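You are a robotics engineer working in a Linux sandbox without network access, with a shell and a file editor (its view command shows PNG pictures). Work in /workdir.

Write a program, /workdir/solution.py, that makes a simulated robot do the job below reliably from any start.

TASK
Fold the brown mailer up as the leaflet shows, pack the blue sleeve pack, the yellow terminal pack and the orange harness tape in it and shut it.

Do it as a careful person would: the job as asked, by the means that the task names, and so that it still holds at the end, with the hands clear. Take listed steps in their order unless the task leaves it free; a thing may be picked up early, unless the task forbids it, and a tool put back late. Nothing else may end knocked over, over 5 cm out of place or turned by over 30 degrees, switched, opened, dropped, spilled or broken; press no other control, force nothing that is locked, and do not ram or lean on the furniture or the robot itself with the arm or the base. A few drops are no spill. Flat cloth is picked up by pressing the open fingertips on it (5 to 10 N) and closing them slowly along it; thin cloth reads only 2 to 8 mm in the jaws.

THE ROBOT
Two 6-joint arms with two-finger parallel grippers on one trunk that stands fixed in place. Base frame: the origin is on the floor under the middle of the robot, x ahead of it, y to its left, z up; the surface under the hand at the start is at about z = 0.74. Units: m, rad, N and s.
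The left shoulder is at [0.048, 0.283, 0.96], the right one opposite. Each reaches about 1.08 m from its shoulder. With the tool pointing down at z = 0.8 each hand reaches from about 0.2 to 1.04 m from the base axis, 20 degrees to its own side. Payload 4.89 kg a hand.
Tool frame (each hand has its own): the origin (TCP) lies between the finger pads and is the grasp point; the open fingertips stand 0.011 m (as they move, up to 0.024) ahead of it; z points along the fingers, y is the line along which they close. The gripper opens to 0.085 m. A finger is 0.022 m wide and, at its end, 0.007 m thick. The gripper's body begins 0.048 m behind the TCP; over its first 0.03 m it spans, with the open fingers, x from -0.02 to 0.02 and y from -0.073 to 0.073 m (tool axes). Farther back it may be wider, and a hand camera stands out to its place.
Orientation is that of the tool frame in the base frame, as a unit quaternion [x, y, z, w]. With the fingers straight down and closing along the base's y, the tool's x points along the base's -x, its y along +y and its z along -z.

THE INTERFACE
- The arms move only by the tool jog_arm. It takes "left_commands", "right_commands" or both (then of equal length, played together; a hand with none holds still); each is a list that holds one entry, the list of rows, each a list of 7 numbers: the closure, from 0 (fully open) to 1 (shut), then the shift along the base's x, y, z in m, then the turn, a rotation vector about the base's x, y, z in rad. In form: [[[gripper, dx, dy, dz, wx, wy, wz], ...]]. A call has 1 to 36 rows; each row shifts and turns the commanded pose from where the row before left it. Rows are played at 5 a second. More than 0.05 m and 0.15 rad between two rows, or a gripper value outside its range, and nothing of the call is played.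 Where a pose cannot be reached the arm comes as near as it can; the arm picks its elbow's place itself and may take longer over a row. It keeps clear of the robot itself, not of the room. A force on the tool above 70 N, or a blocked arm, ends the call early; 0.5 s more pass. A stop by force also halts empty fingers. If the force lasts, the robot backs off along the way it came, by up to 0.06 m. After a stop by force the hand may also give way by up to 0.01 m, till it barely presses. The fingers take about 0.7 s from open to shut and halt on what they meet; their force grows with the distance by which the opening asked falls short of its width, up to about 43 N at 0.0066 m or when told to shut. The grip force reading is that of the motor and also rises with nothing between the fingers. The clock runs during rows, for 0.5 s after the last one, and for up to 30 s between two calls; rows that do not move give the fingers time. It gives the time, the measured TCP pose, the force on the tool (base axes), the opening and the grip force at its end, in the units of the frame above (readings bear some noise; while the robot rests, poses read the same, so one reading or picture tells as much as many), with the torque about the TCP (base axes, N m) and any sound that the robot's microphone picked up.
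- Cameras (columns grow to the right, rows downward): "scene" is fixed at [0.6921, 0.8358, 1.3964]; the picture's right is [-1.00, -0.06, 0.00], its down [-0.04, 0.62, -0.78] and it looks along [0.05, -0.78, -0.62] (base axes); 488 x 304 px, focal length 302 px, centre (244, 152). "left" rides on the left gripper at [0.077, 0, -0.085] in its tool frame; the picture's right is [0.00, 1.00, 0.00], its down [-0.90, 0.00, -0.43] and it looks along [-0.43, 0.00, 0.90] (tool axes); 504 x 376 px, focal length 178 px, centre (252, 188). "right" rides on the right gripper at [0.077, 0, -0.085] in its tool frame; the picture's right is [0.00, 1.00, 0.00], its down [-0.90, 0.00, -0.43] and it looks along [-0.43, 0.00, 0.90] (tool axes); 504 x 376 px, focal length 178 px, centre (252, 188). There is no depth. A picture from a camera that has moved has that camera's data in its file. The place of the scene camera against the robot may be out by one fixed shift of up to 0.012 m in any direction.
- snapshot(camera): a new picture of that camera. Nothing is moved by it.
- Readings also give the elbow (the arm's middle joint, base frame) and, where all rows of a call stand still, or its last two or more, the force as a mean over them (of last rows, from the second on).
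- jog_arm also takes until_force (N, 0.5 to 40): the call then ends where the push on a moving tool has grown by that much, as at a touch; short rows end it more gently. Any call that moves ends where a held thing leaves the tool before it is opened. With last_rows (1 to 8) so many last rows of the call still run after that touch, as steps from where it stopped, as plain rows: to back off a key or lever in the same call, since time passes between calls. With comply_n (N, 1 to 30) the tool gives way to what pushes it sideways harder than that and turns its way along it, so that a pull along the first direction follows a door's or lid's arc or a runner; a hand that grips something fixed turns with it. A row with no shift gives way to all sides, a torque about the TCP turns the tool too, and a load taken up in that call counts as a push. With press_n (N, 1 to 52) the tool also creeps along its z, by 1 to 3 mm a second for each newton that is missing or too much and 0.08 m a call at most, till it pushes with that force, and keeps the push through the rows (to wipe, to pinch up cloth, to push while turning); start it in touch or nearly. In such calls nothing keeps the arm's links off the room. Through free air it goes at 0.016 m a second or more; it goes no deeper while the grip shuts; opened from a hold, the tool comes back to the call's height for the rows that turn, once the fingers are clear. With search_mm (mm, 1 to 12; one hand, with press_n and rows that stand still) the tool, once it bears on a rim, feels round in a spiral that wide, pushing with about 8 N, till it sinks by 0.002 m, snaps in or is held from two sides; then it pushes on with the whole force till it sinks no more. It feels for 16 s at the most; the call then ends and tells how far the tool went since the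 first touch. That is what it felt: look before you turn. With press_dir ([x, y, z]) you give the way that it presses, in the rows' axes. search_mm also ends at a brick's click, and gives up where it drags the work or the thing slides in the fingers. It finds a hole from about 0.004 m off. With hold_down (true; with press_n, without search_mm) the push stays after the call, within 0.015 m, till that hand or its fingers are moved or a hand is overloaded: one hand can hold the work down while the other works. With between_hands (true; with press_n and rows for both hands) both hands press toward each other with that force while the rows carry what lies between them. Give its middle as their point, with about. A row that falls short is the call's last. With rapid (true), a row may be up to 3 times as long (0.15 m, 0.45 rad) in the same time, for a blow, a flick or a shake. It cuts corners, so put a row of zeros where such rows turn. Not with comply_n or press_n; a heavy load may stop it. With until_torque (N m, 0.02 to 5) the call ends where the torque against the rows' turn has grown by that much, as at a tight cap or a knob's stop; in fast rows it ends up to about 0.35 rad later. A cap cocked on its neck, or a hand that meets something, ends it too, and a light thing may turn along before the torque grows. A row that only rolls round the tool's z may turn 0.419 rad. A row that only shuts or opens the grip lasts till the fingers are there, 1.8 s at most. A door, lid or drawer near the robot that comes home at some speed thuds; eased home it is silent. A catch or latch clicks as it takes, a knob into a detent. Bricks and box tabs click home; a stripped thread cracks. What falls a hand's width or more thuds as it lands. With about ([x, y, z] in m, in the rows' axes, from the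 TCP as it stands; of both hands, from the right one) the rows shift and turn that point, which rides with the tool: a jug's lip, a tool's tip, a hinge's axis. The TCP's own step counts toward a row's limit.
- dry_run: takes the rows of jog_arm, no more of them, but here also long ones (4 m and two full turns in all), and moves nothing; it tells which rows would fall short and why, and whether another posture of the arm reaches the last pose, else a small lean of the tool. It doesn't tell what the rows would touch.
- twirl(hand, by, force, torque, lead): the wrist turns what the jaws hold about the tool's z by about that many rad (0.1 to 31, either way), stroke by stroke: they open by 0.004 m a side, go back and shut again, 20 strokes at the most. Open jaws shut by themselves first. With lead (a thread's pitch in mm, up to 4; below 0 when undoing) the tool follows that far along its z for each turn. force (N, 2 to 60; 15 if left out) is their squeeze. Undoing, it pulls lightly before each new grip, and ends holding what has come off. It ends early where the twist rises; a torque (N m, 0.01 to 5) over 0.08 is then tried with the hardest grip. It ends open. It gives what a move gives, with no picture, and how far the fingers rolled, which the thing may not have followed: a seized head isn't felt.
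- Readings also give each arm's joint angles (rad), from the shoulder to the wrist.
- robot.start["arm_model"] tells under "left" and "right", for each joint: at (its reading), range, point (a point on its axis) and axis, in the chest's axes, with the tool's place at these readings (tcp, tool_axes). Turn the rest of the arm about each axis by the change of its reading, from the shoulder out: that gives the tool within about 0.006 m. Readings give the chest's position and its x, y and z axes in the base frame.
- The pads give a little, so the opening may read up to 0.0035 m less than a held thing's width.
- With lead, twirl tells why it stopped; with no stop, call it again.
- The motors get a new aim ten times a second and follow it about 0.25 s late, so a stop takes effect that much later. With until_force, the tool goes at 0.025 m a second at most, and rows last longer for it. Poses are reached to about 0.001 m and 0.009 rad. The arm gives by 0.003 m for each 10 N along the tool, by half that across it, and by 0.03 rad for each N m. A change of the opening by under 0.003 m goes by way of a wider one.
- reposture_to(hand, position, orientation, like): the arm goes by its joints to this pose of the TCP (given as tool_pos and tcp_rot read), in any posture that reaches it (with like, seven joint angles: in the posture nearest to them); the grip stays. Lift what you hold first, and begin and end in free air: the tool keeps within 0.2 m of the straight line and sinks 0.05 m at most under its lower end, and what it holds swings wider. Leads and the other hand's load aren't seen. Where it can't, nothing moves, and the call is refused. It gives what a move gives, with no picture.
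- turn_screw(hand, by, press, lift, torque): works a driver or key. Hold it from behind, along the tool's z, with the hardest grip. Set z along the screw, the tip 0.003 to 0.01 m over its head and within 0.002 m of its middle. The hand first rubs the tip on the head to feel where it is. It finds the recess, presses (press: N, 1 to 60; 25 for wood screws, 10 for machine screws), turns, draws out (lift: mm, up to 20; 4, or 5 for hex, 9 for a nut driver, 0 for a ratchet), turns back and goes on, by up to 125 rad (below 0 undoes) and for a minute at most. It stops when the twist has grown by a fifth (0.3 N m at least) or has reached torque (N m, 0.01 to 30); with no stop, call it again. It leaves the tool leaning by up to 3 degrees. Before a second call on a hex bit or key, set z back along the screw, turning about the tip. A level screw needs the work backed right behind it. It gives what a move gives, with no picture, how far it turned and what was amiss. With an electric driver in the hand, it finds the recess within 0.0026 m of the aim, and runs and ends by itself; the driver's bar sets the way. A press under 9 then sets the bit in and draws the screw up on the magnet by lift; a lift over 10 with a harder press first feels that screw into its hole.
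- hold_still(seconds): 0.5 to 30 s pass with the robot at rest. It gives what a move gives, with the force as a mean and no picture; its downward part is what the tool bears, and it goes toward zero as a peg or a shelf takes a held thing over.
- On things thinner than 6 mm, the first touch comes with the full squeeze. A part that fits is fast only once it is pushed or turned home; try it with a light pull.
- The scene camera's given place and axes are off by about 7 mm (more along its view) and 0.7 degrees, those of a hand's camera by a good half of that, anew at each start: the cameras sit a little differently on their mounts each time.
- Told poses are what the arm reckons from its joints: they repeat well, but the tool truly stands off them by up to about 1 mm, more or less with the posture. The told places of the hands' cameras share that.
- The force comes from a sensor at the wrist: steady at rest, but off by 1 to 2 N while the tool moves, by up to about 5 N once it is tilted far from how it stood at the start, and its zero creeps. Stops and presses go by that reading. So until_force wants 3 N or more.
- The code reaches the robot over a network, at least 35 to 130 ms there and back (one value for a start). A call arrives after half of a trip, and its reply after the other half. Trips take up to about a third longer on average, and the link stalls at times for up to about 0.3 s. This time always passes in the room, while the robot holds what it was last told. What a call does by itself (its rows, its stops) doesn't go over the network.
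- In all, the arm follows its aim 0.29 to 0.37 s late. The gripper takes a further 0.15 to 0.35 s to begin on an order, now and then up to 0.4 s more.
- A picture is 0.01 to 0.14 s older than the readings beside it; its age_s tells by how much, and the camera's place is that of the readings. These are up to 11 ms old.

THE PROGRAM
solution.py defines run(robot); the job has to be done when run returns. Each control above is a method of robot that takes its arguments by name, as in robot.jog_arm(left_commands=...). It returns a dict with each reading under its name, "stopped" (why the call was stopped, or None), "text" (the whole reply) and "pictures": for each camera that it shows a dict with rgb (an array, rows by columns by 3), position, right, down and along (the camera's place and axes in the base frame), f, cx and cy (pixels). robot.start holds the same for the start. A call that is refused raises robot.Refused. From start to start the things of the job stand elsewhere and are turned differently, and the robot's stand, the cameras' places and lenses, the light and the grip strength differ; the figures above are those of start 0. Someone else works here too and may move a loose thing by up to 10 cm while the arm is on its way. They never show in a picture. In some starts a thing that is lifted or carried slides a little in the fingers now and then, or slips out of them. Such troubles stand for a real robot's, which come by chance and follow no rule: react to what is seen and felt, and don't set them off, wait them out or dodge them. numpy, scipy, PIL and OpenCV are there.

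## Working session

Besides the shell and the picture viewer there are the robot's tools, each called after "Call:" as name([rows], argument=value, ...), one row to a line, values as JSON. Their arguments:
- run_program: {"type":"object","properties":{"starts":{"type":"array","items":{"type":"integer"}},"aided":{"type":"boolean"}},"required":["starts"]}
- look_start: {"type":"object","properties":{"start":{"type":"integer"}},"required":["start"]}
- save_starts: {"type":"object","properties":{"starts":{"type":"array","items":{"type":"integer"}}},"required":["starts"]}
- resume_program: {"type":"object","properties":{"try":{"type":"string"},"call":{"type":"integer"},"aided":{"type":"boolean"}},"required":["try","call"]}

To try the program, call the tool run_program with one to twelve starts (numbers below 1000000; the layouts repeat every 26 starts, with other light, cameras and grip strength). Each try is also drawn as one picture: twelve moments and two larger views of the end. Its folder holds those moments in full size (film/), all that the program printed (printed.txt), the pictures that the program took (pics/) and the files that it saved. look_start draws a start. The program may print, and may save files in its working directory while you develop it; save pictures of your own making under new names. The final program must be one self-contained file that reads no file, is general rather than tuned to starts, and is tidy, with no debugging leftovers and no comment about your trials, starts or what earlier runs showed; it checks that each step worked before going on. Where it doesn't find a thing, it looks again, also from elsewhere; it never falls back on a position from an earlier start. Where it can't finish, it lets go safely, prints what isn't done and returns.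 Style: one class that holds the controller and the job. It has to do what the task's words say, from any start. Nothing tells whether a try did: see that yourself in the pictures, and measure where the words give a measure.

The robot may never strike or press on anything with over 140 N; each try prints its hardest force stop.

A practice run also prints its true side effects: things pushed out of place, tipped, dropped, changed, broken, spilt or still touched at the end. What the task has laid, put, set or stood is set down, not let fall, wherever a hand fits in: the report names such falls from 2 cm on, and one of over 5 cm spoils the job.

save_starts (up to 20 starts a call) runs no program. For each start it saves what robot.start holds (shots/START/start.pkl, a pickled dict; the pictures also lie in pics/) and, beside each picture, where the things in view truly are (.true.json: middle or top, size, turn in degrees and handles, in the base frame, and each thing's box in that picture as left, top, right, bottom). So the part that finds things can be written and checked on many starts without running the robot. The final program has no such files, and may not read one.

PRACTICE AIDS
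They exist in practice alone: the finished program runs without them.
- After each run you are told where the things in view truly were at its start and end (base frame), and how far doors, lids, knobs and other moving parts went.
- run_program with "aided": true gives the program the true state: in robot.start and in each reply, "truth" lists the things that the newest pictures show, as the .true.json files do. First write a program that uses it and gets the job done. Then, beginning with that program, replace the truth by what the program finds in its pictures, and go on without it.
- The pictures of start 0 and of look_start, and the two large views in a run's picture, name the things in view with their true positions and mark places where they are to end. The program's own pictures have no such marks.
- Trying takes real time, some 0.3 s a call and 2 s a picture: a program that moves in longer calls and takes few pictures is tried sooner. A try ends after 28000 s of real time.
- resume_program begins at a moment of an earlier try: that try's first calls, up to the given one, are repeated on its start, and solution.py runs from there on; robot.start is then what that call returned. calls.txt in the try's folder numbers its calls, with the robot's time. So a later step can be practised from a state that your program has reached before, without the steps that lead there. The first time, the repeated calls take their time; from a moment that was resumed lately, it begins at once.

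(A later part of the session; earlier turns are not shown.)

```bash
cd /workdir && cat core.py | sed -n '521,1000p'
```

```text
        self.move({hand: [self.on_item(item, *grip, z=95, play=6)]}, step=20)
        return held

    def hands_for(self, item):
        """The hands that reach an item, with their grips, the nearer hand first."""
        place = self.places[item.name]
        grips = [(hand, self.grip_for(hand, item, place)) for hand in sorted(NAME, key=lambda hand: -hand * place[1])]
        if not any(grip for _, grip in grips):
            raise Failed("the %s is out of reach" % item.name)
        return [(hand, grip) for hand, grip in grips if grip]

    def room(self, shapes):
        """Gives a function that tells how far points on the table are from the nearest of some shapes."""
        free = np.ones((320, 440), np.uint8)
        def cells(points):
            return np.int32(np.clip(np.round(points[..., :2] / 5) + (0, 220), 0, (319, 439)))
        for shape in shapes:
            cv2.fillConvexPoly(free, cv2.convexHull(cells(shape)[:, ::-1]), 0)
        distance = 5 * cv2.distanceTransform(free, cv2.DIST_L2, 5)
        return lambda points: distance[tuple(np.moveaxis(cells(points), -1, 0))]

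    def work_area(self):
        """What the blank sweeps on its way to the table's edge, and the hands while they fold it."""
        stops = [self.box] + [goal for goal, _ in self.route()]
        shapes = [self.placed(solid, a + (b - a) * part) for a, b in zip(stops, stops[1:])
                  for part in np.linspace(0, 1, 12) for solid in (*BLANK.solids, slab(110, 150, 155))]
        return shapes + [self.placed(zone, stops[-1]) for zone in (slab(0, 105, 370), slab(0, 500, 170), slab(200, 275, 115) + (0, 115, 0))]

    def parking_place(self, hand, item):
        """The nearest free place outside the work area that a hand reaches with ease, or None."""
        others = [self.placed(other.solids[0], self.places[other.name]) for other in ITEMS if other is not item]
        spots = np.array([(x, hand * y, self.table_z) for x in range(500, 950, 10) for y in range(200, 620, 10)])
        needed = spots[:, None] + [(x, y, 0) for x in (-1, 0, 1) * item.solids[0][:, :1].max(0) for y in (-35, 0, 35)]
        clear = np.minimum(self.room(self.work_area() + others)(needed), self.inland(needed))
        cost = np.linalg.norm(spots[:, :2] - self.places[item.name][:2], axis=1) - 8 * np.minimum(clear.min(1), 45)
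        for index in np.argsort(cost):
            if clear[index].min() >= 20 and self.reaches(hand, Pose(spots[index], tool_axes(), 0.0)):
                return np.array([*spots[index, :2], 0.0])
        return None

    def in_the_way(self):
        """The items that lie in the work area, or too far off for the grip that packing needs."""
        room = self.room(self.work_area())
        return [item for item in ITEMS if self.hands_for(item)[0][1][1:] != (UPRIGHT, 0)
                or room(self.placed(np.vstack([item.solids[0] * (part, 1, 1) for part in (1, 0.5, 0)]), self.places[item.name])).min() < 15]

    def park(self, item):
        """One try at moving an item out of the way."""
        for hand, _ in self.hands_for(item):
            spot = self.parking_place(hand, item)
            if spot is not None:
                grip = self.hover(hand, item) and self.grip_for(hand, item, self.places[item.name])
                if grip and self.pick(hand, item, grip):
                    if self.bring(hand, item, [self.on_item(item, spot, *grip[1:], z=25)], step=25):
                        self.set_down(hand, item, (spot, *grip[1:]), 0)
                    self.places[item.name] = np.array([*self.aim[hand].tip[:2], 0.0])
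                    self.move({hand: [self.shifted(hand, z=40), self.resting(hand)]})
                return
        raise Failed("there is no room to put the %s aside" % item.name)

    def pack(self, item, z):
        """Lays an item in the middle of the mailer, on the stack that has reached this height."""
        for _ in range(10):
            hand, grip = self.hands_for(item)[0]
            if grip[1] > 18 or grip[2]:
                self.park(item)
                continue
            grip = self.hover(hand, item) and self.grip_for(hand, item, self.places[item.name])
            if not grip or not self.pick(hand, item, grip):
                continue
            # The long pack only fits across the mailer; the hand then leans away from the upright lid.
            yaw, tilt, x = (-90 * hand, 5 * hand, -6) if item is BLUE else (0, 0, 0)
            def inside(x, y=0.0, yaw=yaw):
                return np.array([*self.world(x, hand * y, 0)[:2], self.box[2] + yaw]), grip[1], tilt
            if self.bring(hand, item, [self.on_item(item, *inside(-20, 290, yaw / 2), z=30)], step=25):
                self.look_into_tray(-hand)
                way_in = [self.on_item(item, *inside(-25, y), z=88) for y in (170, 0)] + [self.on_item(item, *inside(x - 4), z=76)]
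                if self.bring(hand, item, way_in, step=20):
                    self.set_down(hand, item, inside(x), z)
            self.move({hand: [self.shifted(hand, z=max(100 - self.local(self.aim[hand].tip)[2], 0))]})
            views = self.look_into_tray(hand)
            if self.in_tray(views, item, z):
                return
            self.places[item.name] = self.overview(item)[0]
        raise Failed("the %s could not be packed" % item.name)

    def look_into_tray(self, hand):
        self.move({hand: [self.at(hand, -35, 70, 150, roll=-90)]})
        views = self.relocate(TRAY, [hand])
        self.move({hand: [self.at(hand, -35, 220, 150, roll=-90), self.resting(hand)]})
        return views

    def in_tray(self, views, item, z):
        grid = self.placed(np.stack(np.meshgrid(np.arange(-48, 49), np.arange(-80, 81), z + 8), -1)[:, :, 0], self.box)
        area = max(np.sum(self.tint(view, self.project(view, grid), item)[0] > 0.25) for view in views)
        place, share = self.fit(views, item._replace(solids=[item.solids[0] + (0, 0, z)]), self.box + (0, 0, 90 * (item is BLUE)))
        self.note("packed %d %s %.2f" % (area, place - self.box, share))
        return area > 300

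    # ---------------------------------------------------------------- placing the blank

    def route(self):
        """The moves that leave the blank with its front wall out over the table's edge: goals, and a notch for each hand."""
        def on_table(inward, y, yaw):
            x = self.edge[0] - (y - self.edge[1]) * np.tan(np.radians(self.edge[2])) - inward / cos(self.edge[2])
            return np.array([x, y, self.box[2] + yaw - askew])
        askew = wrapped(self.box[2] - self.edge[2] + 180)
        side = LEFT if askew > 0 else RIGHT
        moves = [(on_table(165, -30 * side, 90 * side), {-side: EAR_NOTCH * (1, side), side: LID_NOTCH * (1, -side)}),
                 (on_table(110, -20 * side, 25 * side), {-side: EAR_NOTCH * (1, -side), side: LID_NOTCH * (1, side)}),
                 (on_table(25, -20, 0), {hand: LID_NOTCH * (1, hand) for hand in NAME})]
        return moves[int(abs(askew) < 105) + int(abs(askew) < 55):]

    def place_blank(self):
        """Clears the work area and brings the blank to the table's edge, looking afresh after each move."""
        for _ in range(20):
            (goal, notches), blockers = self.route()[0], self.in_the_way()
            if blockers:
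                self.park(blockers[0])
                if self.in_the_way():
                    continue
            elif np.all(np.abs(goal - self.box) < (5, 15, 2.5)):
                return
            else:
                self.slide_blank(goal, notches)
            self.box, views = self.overview(BLANK)
            for item in ITEMS:
                place, share = self.fit(views, item, self.search(views, item))
                self.places[item.name] = place if share > 0.35 else self.overview(item)[0]
        raise Failed("the blank could not be brought to the table's edge")

    def slide_blank(self, goal, notches):
        """Puts a fingertip in a notch on either side of the blank and leads it over the table."""
        flip = 180 * (cos((self.box[2] + goal[2]) / 2) < 0)
        def finger(hand, out, z):
            seat, mouth = notches[hand]
            pose = self.within_reach(hand, Pose(self.world(*(seat + (mouth - seat) * out), z), tool_axes(roll=self.box[2] + flip), 0.0))
            return pose._replace(tip=pose.tip + (0, 0, np.abs(pose.axes[2, :2]) @ (11, 4.3)))
        expected = self.box
        self.move({hand: [self.resting(hand), finger(hand, 1, 70)] for hand in NAME})
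        self.relocate(BLANK)
        if np.abs(self.box - expected).max() > 10:
            return
        if min(self.inland(finger(hand, 1, 0).tip) for hand in NAME) < 0:
            raise Failed("the blank hangs too far over the table's edge")
        self.move({hand: [finger(hand, 1, 8)] for hand in NAME})
        self.move({hand: [finger(hand, 1, 1)] * 8 for hand in NAME}, step=4, press_n=6, press_dir=DOWN)
        low = {hand: self.aim[hand].tip[2] - finger(hand, 1, 0).tip[2] for hand in NAME}
        self.note("touched")
        start, paths = self.box, {hand: [finger(hand, out, low[hand]) for out in (0.55, 0.25, 0)] for hand in NAME}
        for part in np.linspace(0, 1, 13)[1:]:
            self.box = start + (goal - start) * part
            for hand in NAME:
                paths[hand].append(finger(hand, 0, low[hand]))
        self.move(paths, step=10, press_n=6, press_dir=DOWN)
        self.note("slid")
        self.move({hand: [finger(hand, 0.3, 4), finger(hand, 1, 100)] for hand in NAME}, step=20)

    # ---------------------------------------------------------------- folding

    def behind_lid(self, hand, angle, y=57.0):
        """Fingertips under the edge of the tuck flap, with the back wall raised by this angle."""
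        off = 9 + 21 * max(cos(angle), 0) + 3 * max(-cos(angle), 0)
        x = 51.5 + 192 * cos(angle) + off * sin(angle)
        z = 1.5 + 192 * sin(angle) - off * cos(angle)
        return self.at(hand, x, y, max(z, 12), 52, 90, 0)

    def lift_lid(self):
        a, b = RIGHT, LEFT
        ready = self.behind_lid(b, 0, 100)
        self.move({a: [self.at(a, -105, 35, 100, 10), self.at(a, -105, 35, 12, 10)],
                   b: [ready._replace(tip=ready.tip + (0, 60, 80)), ready._replace(tip=ready.tip + (0, 60, 10))]})
        self.move({a: [self.at(a, -105, 35, -12, 10)]}, step=5)
        self.note("seesaw")
        self.move({b: [ready, self.behind_lid(b, 0)]}, step=15)
        self.move({a: [self.at(a, -105, 35, 15, 10)]}, step=6)
        self.move({a: [self.at(a, -60, 35, 50, 25, 110)]})
        self.hold(a, 33, 5, 25, 110)
        self.move({b: [self.behind_lid(b, angle) for angle in (*range(10, 76, 5), *range(65, 14, -10))] + [self.behind_lid(b, 15, 170)]}, step=25)
        self.note("lid lifted")

    def at_front(self, hand, x, z, y=28.0):
        return self.at(hand, x, y, z, 42, 160, -20)

    def crease(self, hand, on_wall):
        for _ in range(3):
            self.move({hand: [on_wall(angle) for angle in (100, 115, 130, 140, 146, 150, 153)] + [on_wall(153)] * 12}, step=8)
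            self.note("creased")
            self.move({hand: [on_wall(angle) for angle in (145, 130, 115, 100, 85, 70)]}, step=10)
            self.note("rest")

    def raise_front_wall(self):
        b = LEFT
        def on_wall(angle):
            off = np.interp(angle, (90, 135, 160), (10, 3, 6))
            return self.at_front(b, -51.5 - 54 * cos(angle) - off * sin(angle), 1.5 + 54 * sin(angle) - off * cos(angle))
        self.move({b: [self.at(b, 150, 210, 110, 30), self.at(b, 20, 120, 160)]})
        self.relocate(LID_LIFTED, [b])
        self.move({b: [self.at(b, -60, 150, 110, 30, 130, -20), self.at_front(b, -145, 80), self.at_front(b, -145, -30)]})
        self.move({b: [self.at_front(b, x, z) for x, z in ((-115, -30), (-115, -5), (-108, 15), (-90, 33))] + [on_wall(80)]}, step=7)
        self.crease(b, on_wall)
        self.move({b: [self.at_front(b, -110, 80)]})
        self.note("front done")

    def raise_back_wall(self):
        a, b = RIGHT, LEFT
        def on_wall(angle):
            return self.at(b, 51.5 + 56 * cos(angle) + 4 * sin(angle), 0, 1.5 + 56 * sin(angle) - 4 * cos(angle), np.interp(angle, (85, 130), (45, 30)), 45, -110)
        self.unhold(a)
        self.move({a: [self.at(a, 10, 60, 60, 25, 90, -30), self.at(a, 15, 153, 50, 35, 90, -90)],
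                   b: [self.at(b, -80, 100, 140, 30, 130, -20), self.at(b, 50, 70, 190)]})
        self.hold(a, 15, 153, 35, 90, -90, 30)
        self.relocate(FRONT_RAISED, [b])
        self.move({b: [self.at(b, 150, 240, 130, 45), self.behind_lid(b, 15, 190)]})
        self.move({b: [self.behind_lid(b, angle) for angle in range(15, 131, 5)] + [on_wall(130)]}, step=18)
        self.crease(b, lambda angle: on_wall(max(angle, 85)))
        self.move({b: [self.at(b, 90, 40, 70, 45, 50, -110), self.at(b, 120, 220, 110, 40, 80, -90)]}, step=20)
        self.note("back done")

    def on_front(self, hand, z=45.0, gap=0.0, x=-51.5, y=48.0):
        return self.at(hand, x, y + (z - 45) * 0.4, z, 22, 90, -90, gap)

    def beside(self, hand):
        return self.at(hand, -50, 220, 150, 30, 90, -90)

    def take_front(self, hand):
        """Takes the front wall in one hand's jaws, from the other hand's."""
        other = -hand
        self.move({hand: [self.beside(hand), self.on_front(hand, 100, 60, -58), self.on_front(hand, 45, 60, -58), self.on_front(hand, gap=10)]})
        if other in self.pressing:
            self.unhold(other)
            self.move({other: [self.beside(other)]})
        self.move({hand: [self.on_front(hand)] * 4})
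        if self.holder:
            self.move({other: [self.on_front(other, gap=30)] * 3 + [self.on_front(other, 100, 30), self.beside(other)]})
        self.holder = hand
        self.note("front taken")

    def push_home(self):
        """Slides the mailer by its front wall till all of its floor is on the table."""
        self.box = np.array([max(660, self.box[0] + 40), 0, self.edge[2] - 180])
        self.move({self.holder: [self.on_front(self.holder)]}, step=15)
        self.note("carried")

    def fold_ears(self, b):
        """Sweeps a fingertip round the crease of each ear on one side, till the ear lies on its wall."""
        def round_crease(angle, radius):
            off = np.interp(angle, (140, 170), (12, 9))
            return 53 - radius * sin(angle) + off * cos(angle), 90 + radius * cos(angle) + off * sin(angle)
        def back(angle, radius=33.0, z=28.0):
            toward = np.interp(angle, (-10, 60, 140), (70, 135, 165))
            return self.at(b, *round_crease(angle, radius), z, np.interp(angle, (20, 80, 140), (52, 38, 22)), toward, toward - 180)
        def front(angle, radius=33.0, z=40.0):
            x, y = round_crease(angle, radius)
            return self.at(b, 3 - x, y, z, 15, 90, 0)
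        self.move({b: [self.at(b, 0, 240, 90, 40, 90, -90), back(-30, 110, 50), back(-30)]})
        self.move({b: [back(angle) for angle in range(-20, 181, 10)] + [back(180)] * 4}, step=8)
        self.note("back ear")
        self.move({b: [back(150), back(130, z=40), back(130, z=85), front(60, z=90), front(-30, z=90), front(-30)]}, step=20)
        self.note("before")
        self.move({b: [front(angle) for angle in range(-20, 171, 10)] + [front(170)] * 4}, step=8)
        self.note("front ear")
        self.move({b: [front(150), front(130, z=50), front(130, z=85), self.at(b, -30, 160, 100, 30, 90, -30)]}, step=20)
        self.note("ears done")

    def square_back_wall(self, b):
        """Pushes the back wall upright again; its crease gives as the ears are folded."""
        back = lambda x, y: self.at(b, x, y, 50, 45, 45, -110)
        self.move({b: [self.at(b, 0, 290, 90, 45, 90, -50), self.at(b, 110, 270, 90, 45, 70, -90), back(110, 180), back(105, 60), back(85, 30)]})
        self.move({b: [back(58, 30)] * 4}, step=6)
        self.note("back squared")
        self.move({b: [back(105, 60), back(110, 180), self.at(b, 100, 280, 80, 40, 80, -60)]})
        self.note("squared")

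    def straddle(self, hand, y, z, lean=50.0, gap=0.0, x=-14.0):
        """A hand at a side strip with its inner finger's tip at y, z."""
        return self.at(hand, x, y + gap / 2 * cos(lean), z - gap / 2 * sin(lean), lean, 90, 0, gap)

    def raise_side(self, b):
        """Tips the mailer up to get a finger under a side strip, and creases the outer wall."""
        a = -b
        down, hinge = self.aim[a], self.world(51.5, 0, 0)
        tipping = turn(yawed(self.box[2])[:, 1], 17)
        tipped = Pose(hinge + tipping @ (down.tip - hinge), tipping @ down.axes, 0.0)
        under = lambda angle: self.straddle(b, 102 + 120 * cos(angle), 120 * sin(angle), x=-30)
        self.move({b: [self.straddle(b, 280, 70, x=-30), self.straddle(b, 262, 12, x=-30)], a: [down, tipped]})
        self.note("tipped")
        self.move({b: [self.straddle(b, 230, 12, x=-30), under(10), under(15)], a: [tipped, tipped, down]}, step=12)
        self.note("under")
        self.move({b: [under(angle) for angle in range(20, 101, 10)]}, step=15)
        self.note("side up")
        self.move({b: [under(angle) for angle in range(90, 19, -10)] + [self.straddle(b, 270, 40)]}, step=25)
        self.note("side released")

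    def roll_side(self, b):
        def backed(z, lean, gap, y=96.0):
            """The outer finger's tip against the outer wall."""
            return self.at(b, -14, y - gap / 2 * cos(lean), z + gap / 2 * sin(lean), lean, 90, 0, gap)
        rise = [self.straddle(b, 102 + 122 * cos(a), 122 * sin(a), np.interp(a, (20, 60), (50, 35)), np.interp(a, (20, 60), (0, 54))) for a in (7, *range(15, 91, 5))]
        over = [self.straddle(b, 93 + 50 * cos(a) + 9 * sin(a), 73 + 50 * sin(a) - 3 * cos(a), 35 - (a - 90) / 9, 54) for a in range(100, 181, 10)]
        self.move({b: [self.straddle(b, 280, 50), self.straddle(b, 260, 14)]})
        self.move({b: rise}, step=12)
        self.note("risen")
        self.move({b: over}, step=10)
        self.note("over")
        self.move({b: [backed(50, 12, 50), backed(44, 0, 44), backed(36, 0, 36), backed(26, 2, 32), backed(20, 1, 28, 95.5)]}, step=4)
        self.note("down")
        self.move({b: [backed(20, 2, 24, 95), backed(21, 3, 20, 95), backed(22, 3, 16, 95), backed(23, 2, 13, 95)]}, step=2)
        self.seat_tab(b)

    def seat_tab(self, b):
        wall = lambda z, gap, y=89.8: self.at(b, -14, y, z, gap=gap)
        self.move({b: [wall(23, 4)] * 5}, step=2)
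        self.note("shut")
        self.move({b: [wall(23, 8)] * 4 + [wall(18, 8)] * 3}, step=1.5)
        self.note("seated")
        self.move({b: [wall(20, 18)] * 3 + [wall(88, 18), wall(88, 0, 88), wall(88, 0, 88), wall(80, 0, 88)]})
        self.note("above")
        self.move({b: [self.aim[b]] * 14}, press_n=12)
        self.note("pressed")
        self.unhold(b)
        self.move({b: [self.at(b, -60, 150, 130, 15), self.resting(b)]})
        self.note("rolled")

    def fold_sides(self):
        self.take_front(LEFT)
        self.push_home()
        self.fold_ears(RIGHT)
        self.take_front(RIGHT)
        self.fold_ears(LEFT)
        self.raise_side(LEFT)
        self.square_back_wall(LEFT)
        self.roll_side(LEFT)
        self.take_front(LEFT)
        self.raise_side(RIGHT)
        self.square_back_wall(RIGHT)
        self.roll_side(RIGHT)
        self.move({LEFT: [self.on_front(LEFT, gap=30)] * 3 + [self.on_front(LEFT, 100, 30), self.beside(LEFT)]})
        self.holder = None

    # ---------------------------------------------------------------- shutting

    def fold_flap(self, b):
        """Starts the flap's crease in the jaws, since the lid's would give first, then presses it over."""
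        hinge = self.world(50, 0, 172)
        def pinch(angle, reach, gap):
            pose, turning = self.at(b, 50, 25 + (reach - 33) * 0.45, 172 + reach, 25, 90, -90, gap), turn(yawed(self.box[2])[:, 1], -angle)
            return Pose(hinge + turning @ (pose.tip - hinge), turning @ pose.axes, gap)
        def on_flap(angle, reach=46.0):
            off = np.interp(angle, (30, 90, 120, 165), (10, 2, 4, 8))
            pose = self.at(b, 50 - reach * sin(angle) + off * cos(angle), 25, 172 + reach * cos(angle) + off * sin(angle), 10)
            leaning = turn(yawed(self.box[2])[:, 1], np.interp(angle, (20, 90, 150), (15, -5, -42)))
            return self.within_reach(b, pose._replace(axes=leaning @ pose.axes))
        self.move({b: [self.at(b, 0, 200, 260, 25, 90, -90, 40), pinch(0, 85, 40), pinch(0, 33, 40)] + [pinch(0, 33, 0)] * 4})
        self.note("flap pinched")
        self.move({b: [pinch(angle, 33, 0) for angle in range(5, 76, 5)]})
        self.note("flap bent")
        self.move({b: [pinch(55, 33, 0), pinch(40, 33, 0), pinch(30, 33, 30), pinch(30, 33, 30), pinch(30, 90, 30), on_flap(5, 85), on_flap(5)]})
        self.note("flap free")
        self.move({b: [on_flap(angle, np.interp(angle, (30, 90, 130), (50, 40, 46))) for angle in range(20, 121, 10)] + [on_flap(120)] * 2}, step=8)
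        self.note("flap pressed")
        self.move({b: [on_flap(angle) for angle in range(100, 19, -20)] + [on_flap(20, 75), self.at(b, 20, 200, 240, 25, 90, -60)]}, step=20)
        self.note("flap done")

    def fold_wing(self, b):
        def sweep(angle, radius=42.0):
            off = np.interp(angle, (90, 170, 180), (13, 7, 3))
            toward = np.interp(angle, (0, 90, 150), (70, 120, 160))
            return self.at(b, 51.5 - radius * sin(angle) + off * cos(angle), 82 + radius * cos(angle) + off * sin(angle), 115,
                           np.interp(angle, (0, 120), (45, 60)), toward, toward - 180)
        self.move({b: [self.at(b, 40, 230, 150, 40, 80, -100), sweep(-25, 100), sweep(-25)]})
        self.move({b: [sweep(angle) for angle in range(-15, 181, 10)] + [sweep(180)] * 4}, step=8)
        self.note("wing pressed")
        self.move({b: [sweep(angle) for angle in range(160, 59, -20)] + [sweep(30, 130)]}, step=15)
        self.note("wing done")

    def on_side(self, hand, back=0.0, gap=0.0):
        return self.at(hand, -8 - back * sin(45), 89.8, 61 + back * cos(45), 45, 180, 0, gap)

    def take_side(self, hand):
        """Takes a side wall in the jaws, with the hand leant clear of the flap and the wings."""
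        self.move({hand: [self.at(hand, -70, 150, 110, 45, 170, -10, 30), self.on_side(hand, 50, 30), self.on_side(hand, 0, 30)] + [self.on_side(hand)] * 4})
        self.move({hand: [self.on_side(hand)] * 6}, press_n=12, press_dir=[0, 0, -1], hold_down=True)
        self.pressing.add(hand)
        self.note("side taken")

    def leave_side(self, hand):
        self.move({hand: [self.shifted(hand, z=3)] + [self.shifted(hand, z=3)._replace(gap=22.0)] * 3 + [self.on_side(hand, 60, 22)]})
        self.pressing.discard(hand)
        self.move({hand: [self.at(hand, -70, 190, 120, 45, 150, -30)]})

    def hold_side(self, hand, x=0.0):
        """Presses on a side wall's top, clear of the lid."""
        on_top = lambda z: self.at(hand, x, 91, z, 45, 90, 0)
        self.move({hand: [self.at(hand, x, 170, 110, 45, 90, 0), on_top(95), on_top(84)]})
        self.move({hand: [on_top(81)] * 8}, press_n=25, press_dir=[0, 0, -1], hold_down=True)
        self.pressing.add(hand)
        self.note("side held")

    def shut_lid(self, b):
        def cage(lid, flap=116.0):
            """Fingertips astride the flap's crease, one on the lid and one on the flap."""
            ridge = np.array([51.5 - 99.6 * sin(lid), 72.3 + 99.6 * cos(lid)])
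            slope = 180 - lid - flap
            depth = 42 / (sin(lid) / cos(lid) + sin(slope) / cos(slope))
            rear = ridge[0] + (depth * sin(lid) + 1.5) / cos(lid)
            front = ridge[0] - (depth * sin(slope) + 1.5) / cos(slope)
            return self.at(b, (rear + front) / 2, 0, ridge[1] - depth, 10, 90, -90, rear - front)
        def push(x, z):
            return self.at(b, x - 42.5, 0, z, 10, 90, -90, OPEN)
        astride = lambda rear, z, gap: self.at(b, rear - gap / 2, 0, z, 10, 90, -90, gap)
        self.move({b: [self.at(b, 30, 220, 235, 30, 90, -90), astride(82, 235, 58), astride(82, 215, 58)]})
        self.move({b: [astride(82, 163, 58), astride(53, 162, 47)]}, step=6)
        self.note("behind")
        self.move({b: [cage(0)]}, step=6)
        self.note("caged")
        for last in (20, 40, 50, 60):
            self.move({b: [cage(angle) for angle in range(last - (15 if last < 50 else 5), last + 1, 5)]}, step=5)
            self.note("lid %d" % last)
        self.move({b: [push(8, 95), push(5, 90), push(-5, 80), push(-15, 77)]}, step=3)
        self.note("lid down")
        self.move({b: [push(-25, 77)] * 15}, press_n=12, press_dir=[0, 0, -1])
        self.note("lid pressed")
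        self.unhold(b)
        self.note("lid free")


    def shut(self):
        self.look_into_tray(LEFT)
        self.take_side(LEFT)
        self.fold_flap(RIGHT)
        self.fold_wing(RIGHT)
        self.take_side(RIGHT)
        self.leave_side(LEFT)
        self.fold_wing(LEFT)
        self.leave_side(RIGHT)
        self.hold_side(RIGHT)
        self.shut_lid(LEFT)
        self.unhold(RIGHT)
        self.move({hand: [self.shifted(hand, z=40), self.resting(hand)] for hand in NAME})
        self.note("shut")

    def work(self):
        self.survey()
        self.place_blank()
        self.lift_lid()
        self.raise_front_wall()
        self.raise_back_wall()
        self.fold_sides()
        self.move({hand: [self.resting(hand)] for hand in NAME})
        for level, item in enumerate(ITEMS):
            self.pack(item, 3 + 16 * level)
        self.shut()
```

```bash
cd /workdir && cat tools/dev.py && cat f.sh g.sh full.sh rs.sh mk.sh tools/ed.py && ls runs | tail -20
```

```text
import pickle, builtins
np.set_printoptions(precision=1, suppress=True, linewidth=200)
LOCAL = DRY = False
def log(*a):
    if LOCAL: builtins.print(*a)
    else:
        with open('log.txt', 'a') as f: builtins.print(*a, file=f)
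PIV = {'': ('centre', 0, 0), ' left outer wall': ('pivot', 0, 93.2), ' right outer wall': ('pivot', 0, -93.2), ' front wall': ('pivot', -51.5, 0), ' back wall': ('pivot', 51.5, 0)}
def things(r):
    t = r.get('truth') or []
    return {a['name']: a for a in (t['things'] if isinstance(t, dict) else t)}
def truebox(r):
    T = things(r); A = []; B = []
    if 'brown mailer' not in T: return None
    for n, (k, x, y) in PIV.items():
        if 'brown mailer' + n in T: A.append(complex(x, y)); B.append(1000 * complex(*T['brown mailer' + n][k][:2]))
    A = np.array(A); B = np.array(B); r = np.sum((B - B.mean()) * np.conj(A - A.mean())) + 4000 * np.exp(1j * np.radians(T['brown mailer']['yaw'] + 90)); r /= abs(r); c = B.mean() - r * A.mean()
    return np.array([c.real, c.imag, np.degrees(np.angle(r))])
class Spy:
    def __init__(s, r): s.r = r; s.n = 0; s.start = r.start; s.Refused = r.Refused; s.last = r.start; s.read = r.start
    def __getattr__(s, k):
        def call(**kw):
            if DRY and k == 'jog_arm':
                s.n += 1; log('   dry', s.r.dry_run(**{a: b for a, b in kw.items() if 'commands' in a})['text'][:600])
            s.n += 1; r = getattr(s.r, k)(**kw); s.last = r
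            if 'chest axes' in r['text']:
                s.read = r
                extra = [l for l in r['text'].split('\n') if l.strip() and not l.startswith(('left_', 'right_', 'chest', 't:', 'left joints', 'right joints'))]
                if extra: log('   >> %d' % s.n, ' | '.join(extra).replace("the force on the tool changed by as much as was asked; the commanded pose now lies on the row's line, as far along as the tool got", 'touch')[:300])
            for key in r:
                if key not in s.start and not key.startswith(('left', 'right', 'taken', 'truth', 'stopped', 'heard')): log('   >> %d' % s.n, key, r[key])
            if k == 'snapshot':
                pickle.dump((r['pictures'][kw['camera']], {a: b for a, b in s.read.items() if a not in ('pictures', 'truth')}, r.get('truth')), open('p%03d_%s.pkl' % (s.n, kw['camera']), 'wb'))
            return r
        return call
class Dev(MailerPacker):
    snaps = {}; fine = ()
    def __init__(s, robot):
        s.raw = robot
        if 'left_tool_pos' not in robot.start: robot.start.update(robot.hold_still(seconds=0.5))
        super().__init__(Spy(robot))
    def note(s, what):
        if not LOCAL:
            pickle.dump({k: ({h: tuple(p) for h, p in v.items()} if k == 'aim' else v) for k, v in s.__dict__.items() if k not in ('robot', 'raw', 'reading', 'last_fit', 'snaps')}, open('s%03d.state' % s.robot.n, 'wb'))
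            for c in s.snaps.get(what, ()): s.robot.snapshot(camera=c)
        T = things(s.robot.last); m = T.get('brown mailer'); tb = truebox(s.robot.last)
        ab = lambda n: ''.join(w[0] for w in n.split()[2:])
        f = lambda v: ','.join('%.0f' % x for x in v)
        log(f'[{s.robot.n}] {what}:', *[f'{NAME[h][0].upper()}({f(s.local(s.measured(h).tip))} g{s.measured(h).gap:.1f} F{f(s.force(h))})' for h in NAME],
            ' '.join(f"{ab(n)}={t['now']:.{1 if ab(n) in s.fine else 0}f}" for n, t in sorted(T.items()) if abs(t.get('now', 0)) > 1.5), '| d', '%.1f,%.1f,%.1f' % (*(tb - s.box)[:2], wrapped(tb[2] - s.box[2])) if m else '', 't%d' % m['tilt'] if m and m['tilt'] else '')
        if what.split()[0] in ('hover', 'gripped', 'low', 'down', 'let', 'packed', 'shut', 'failed', 'held'):
            log('      ', *[f"{n[0]}({f(s.local(1000 * np.array(t['centre'])))} {wrapped(2 * (t['yaw'] - s.box[2])) / 2:.0f}deg t{t['tilt']})" for n, t in T.items() if 'pack' in n or 'tape' in n])
        if LOCAL: log(s.raw.report()); s.raw.shot(what)
    def move(s, paths, *a, **k):
        r = None
        try: r = super().move(paths, *a, **k)
        finally:
          for h in paths:
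            m = s.measured(h); e = tcp(m) - tcp(paths[h][-1]); w = np.degrees(Rotation.from_matrix(m.axes @ paths[h][-1].axes.T).magnitude())
            if (np.linalg.norm(e) > 9 or w > 3) and not r and 'press_n' not in k and h not in s.pressing: log(f'   !! {s.robot.n} {NAME[h]} off', e, '%.1f deg' % w, s.force(h), np.degrees(s.reading[NAME[h] + '_joint angles']).round())
        return r
    def restore(s, blob, model):
        s.__dict__.update(pickle.loads(blob)); s.aim = {h: Pose(*p) for h, p in s.aim.items()}; s.robot.start = dict(s.robot.start, arm_model=model)
        s.reading = s.robot.hold_still(seconds=0.5); s.robot.start['chest position'] = s.reading['chest position']
class Aided(Dev):
    def relocate(s, *a, **k):
        s.box = truebox(s.robot.last)
#!/bin/bash
sed -e 's/floor\/[LR] pad. [0-9]*,* *//g' -e 's/ g0.0//g' -e 's/-0\b/0/g' | grep -v '^ *| *$' | cut -c1-${1:-230}
#!/bin/bash
./f.sh 600 | sed -E -e 's/ [lr](be|fe|iw|ow|wt)=[0-9.]+//g' -e 's/[LR] [a-z]+ (ear|wall|top)\/[LR] [a-z]+ (ear|wall|top) [0-9]+,? ?//g' -e 's/(back|front) wall\/[LR] [a-z]+ (ear|wall|top) [0-9]+,? ?//g' -e 's/item.\/item. [0-9]+,? ?//g' -e 's/front wall\/[LR] pad. [0-9]+,? ?//g' | grep -v '^ *| *$' | cut -c1-250
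./mk.sh <<'E'
def run(robot):
    j=Dev(robot)
    try: j.work()
    except Failed as e: log('FAILED',e); j.note('failed'); j.robot.snapshot(camera='scene')
E
#!/bin/bash
# rs.sh RUN CALL  (stdin = statements on j) -> solution.py for resume_program
cd /workdir; python3 -c "
import sys,pickle,textwrap
print('def run(robot):\n    j=Dev(robot); j.restore(%r,%r)\n    try:'%(open('runs/$1/s%03d.state'%$2,'rb').read(),pickle.load(open('shots/0/start.pkl','rb'))['arm_model']))
print(textwrap.indent(sys.stdin.read(),' '*8)); print('    except Failed as e: log(\"FAILED\",e); j.note(\"failed\"); j.robot.snapshot(camera=\"scene\")')" | ./mk.sh
#!/bin/bash
# mk.sh  (stdin = run function)
cd /workdir; cat core.py tools/dev.py - > solution.py; python3 -c "import ast;ast.parse(open('solution.py').read())"
import atexit
s=open('/workdir/core.py').read()
def rep(a,b,n=1):
    global s
    assert a in s, a
    s=s.replace(a,b,n)
def between(a,b,new):
    global s
    i=s.index(a); k=s.index(b,i) if b else len(s); s=s[:i]+new+s[k:]
def save(): open('/workdir/core.py','w').write(s)
024_start17
025_start17
026_start17
027_start17
028_start12
028_start27
028_start35
028_start42
028_start65
028_start8
029_start30
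030_start27
030_start29
030_start30
030_start46
031_start29
031_start30
031_start35
031_start46
031_start47
```

```bash
cd /workdir && ls runs/031_start46 | head -100 | tr '\n' ' '; echo; cat runs/031_start46/log.txt | ./g.sh | tail -40
```

```text
calls.txt film film.png log.txt p003_left.pkl p004_right.pkl p007_left.pkl p008_right.pkl p011_left.pkl p012_right.pkl p016_left.pkl p029_left.pkl p030_right.pkl p033_left.pkl p034_right.pkl p043_left.pkl p044_right.pkl p047_left.pkl p048_right.pkl p056_left.pkl p057_right.pkl p060_left.pkl p061_right.pkl p069_left.pkl p070_right.pkl p081_left.pkl p097_left.pkl p172_right.pkl p182_right.pkl p186_left.pkl p187_right.pkl p190_right.pkl p198_left.pkl p208_right.pkl p212_right.pkl p220_left.pkl p230_right.pkl p234_left.pkl p242_right.pkl p253_left.pkl p257_left.pkl pics printed.txt s004.state s013.state s016.state s019.state s022.state s023.state s024.state s030.state s034.state s036.state s038.state s044.state s048.state s050.state s051.state s057.state s061.state s063.state s064.state s070.state s072.state s077.state s078.state s081.state s084.state s085.state s086.state s087.state s088.state s089.state s090.state s095.state s097.state s101.state s102.state s103.state s104.state s105.state s106.state s107.state s112.state s113.state s115.state s116.state s117.state s118.state s121.state s123.state s124.state s125.state s126.state s127.state s128.state s129.state s130.state s132.state s133.state 
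[234] hover blue sleeve pack [918.7 328.7   0. ] 1.00: L(184,327,71 g85.0 F0,0,0) R(-98,-323,160 F1,-1,1) | d 0.9,-2.5,0.4 
       b(184,326,8 -0deg t0) y(-2,-4,11 1deg t0) o(-1,-4,27 75deg t0)
[237] gripped: L(185,324,8 g51.2 F0,0,-1) R(-98,-323,160 F1,-1,1) | d 0.9,-2.5,0.4 
       b(184,325,10 -0deg t0) y(-2,-4,11 1deg t0) o(-1,-4,27 75deg t0)
[242] relocated 1.01: L(-20,290,37 g51.2 F0,0,-1) R(-35,-71,151 F0,-1,0) bw=83 fw=90 | d 0.9,-2.2,0.5 
[245] low: L(-6,0,57 g51.2 F0,0,-1) R(-96,-323,159 F1,-2,0) bw=83 fw=90 | d 0.8,-2.3,0.3 
       b(-6,2,50 -89deg t5) y(-2,-4,11 1deg t0) o(-1,-4,27 75deg t0)
   >> 246 stopped in row 6 (left hand): touch
[246] down: L(-6,0,51 g51.2 F0,0,1) R(-96,-323,159 F1,-1,1) bw=83 fw=90 | d 0.8,-2.3,0.3 
       b(-6,2,45 -89deg t5) y(-2,-4,11 1deg t0) o(-1,-4,27 75deg t0)
[248] let go: L(-6,0,52 g58.4 F0,-1,0) R(-96,-323,159 F1,-1,0) bw=83 fw=90 | d 0.8,-2.3,0.3 
       b(-6,2,43 -89deg t0) y(-2,-4,11 1deg t0) o(-1,-4,27 75deg t0)
[253] relocated 1.03: L(-34,74,150 F0,0,0) R(-102,-317,159 F1,-1,1) bw=83 fw=90 | d 0.6,1.5,0.8 
[254] packed 1126 [-5.5  2.5 89.7] 0.97: L(-88,322,159 F0,0,0) R(-102,-317,159 F0,-1,0) | d 0.4,1.3,0.7 
       b(-5,5,43 90deg t0) y(-1,-1,11 -0deg t0) o(0,-1,27 74deg t0)
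[257] relocated 1.02: L(-35,70,149 F0,0,0) R(-103,-317,159 F0,-1,0) bw=83 fw=90 | d 0.5,1.3,0.9 
[260] side taken: L(-7,89,61 g9.6 F-2,2,12) R(-103,-317,159 F1,-2,0) bw=83 fw=90 | d 0.5,0.7,0.5 
[261] flap pinched: L(-7,89,61 g9.6 F-1,2,12) R(50,-25,205 F1,-2,0) bw=83 fw=90 l=-2 tf=16 | d 1.1,0.2,0.1 
[262] flap bent: L(-7,89,61 g9.6 F-2,1,12) R(18,-25,181 F4,-3,1) fw=90 l=-2 tf=16 | d 1.0,0.2,0.2 
[263] flap free: L(-7,89,61 g9.6 F-1,1,10) R(56,-25,219 F0,0,1) bw=83 fw=90 l=-3 tf=16 | d 1.1,0.2,0.1 
[264] flap pressed: L(-7,89,61 g9.6 F0,-1,11) R(8,-25,154 F2,-3,0) fw=90 l=-2 tf=16 | d 1.0,0.2,0.2 
[265] flap done: L(-7,89,61 g9.6 F-2,2,13) R(20,-200,241 F1,-1,0) bw=83 fw=90 l=-2 tf=16 | d 1.1,0.2,0.1 
[267] wing pressed: L(-6,89,61 g9.6 F-1,1,11) R(48,-40,116 F2,-4,0) fw=90 l=-4 rlw=161 tf=16 | d 0.9,0.9,0.3 
[268] wing done: L(-6,89,61 g9.6 F-1,0,12) R(-3,-201,115 F1,-1,0) bw=83 fw=90 l=-2 rlw=87 | d 1.0,0.9,0.3 
[270] side taken: L(-6,89,61 g9.6 F0,-1,11) R(-8,-90,62 g9.6 F2,-4,12) rlw=87 | d 0.8,0.5,0.3 
[275] wing pressed: L(49,40,116 F-2,0,0) R(-8,-89,61 g9.6 F1,-5,12) llw=161 l=-4 rlw=87 tf=16 | d 0.5,0.2,0.1 
[276] wing done: L(-2,201,116 F1,-1,1) R(-8,-89,61 g9.6 F2,-5,12) bw=83 fw=90 llw=87 l=-2 rlw=87 | d 0.4,0.4,0.1 
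[282] side held: L(-2,201,116 F1,-1,1) R(1,-91,73 F-4,-3,24) bw=83 fw=90 llw=87 l=-2 rlw=87 | d 0.5,0.4,0.4 
[284] behind: L(32,0,169 g48.3 F2,0,12) R(1,-91,73 F-2,-3,25) bw=85 fw=90 llw=87 l=6 rlw=87 tf=8 | d 0.8,0.4,0.3 
   !! 285 left off [ 2.4 0.3 16.2] 2.0 deg [ 0.9  0.3 28.3] [ 19.  46.   0.  59. 110.  82. -70.]
[285] caged: L(33,0,168 g48.8 F1,0,28) R(1,-91,73 F-1,-2,24) bw=85 fw=90 llw=87 l=6 rlw=87 tf=9 | d 0.8,0.4,0.3 
[286] lid 20: L(9,-1,137 g46.4 F0,1,6) R(1,-91,73 F0,-2,26) bw=83 llw=88 l=50 rlw=89 tf=-68 | d 0.9,0.3,0.3 
[287] lid 40: L(-6,0,118 g46.4 F0,-1,5) R(1,-91,73 F-1,-2,26) fw=90 llw=89 l=63 rlw=89 tf=-84 | d 1.0,0.4,0.2 
[288] lid 50: L(-10,0,109 g46.4 F0,-2,4) R(1,-91,72 F0,-3,26) fw=90 llw=89 l=69 rlw=89 tf=-91 | d 1.0,0.4,0.2 
[289] lid 60: L(-14,-1,100 g46.4 F0,-1,4) R(1,-91,73 F-1,-3,26) fw=90 llw=89 l=75 rlw=89 tf=-96 | d 1.0,0.4,0.2 
[290] lid down: L(-57,0,77 g85.0 F-1,2,2) R(1,-91,73 F0,-2,25) fw=90 l=98 rlw=89 tf=-89 | d 1.0,0.4,0.2 
[291] lid pressed: L(-67,0,67 g85.0 F-3,1,12) R(2,-92,73 F1,-3,25) fw=90 l=102 rlw=89 tf=-82 | d 1.2,0.5,0.5 
[293] lid free: L(-68,-1,97 g85.0 F0,0,1) R(2,-92,73 F0,-3,26) fw=90 l=85 rlw=89 tf=-64 | d 1.2,0.5,0.5 
[296] shut: L(-86,322,160 F0,0,0) R(-103,-317,160 F0,0,0) llw=89 rlw=89 | d -9.2,11.1,3.9 
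       b(-14,16,43 -87deg t0) y(-10,9,11 4deg t0) o(-9,9,27 77deg t0)
```

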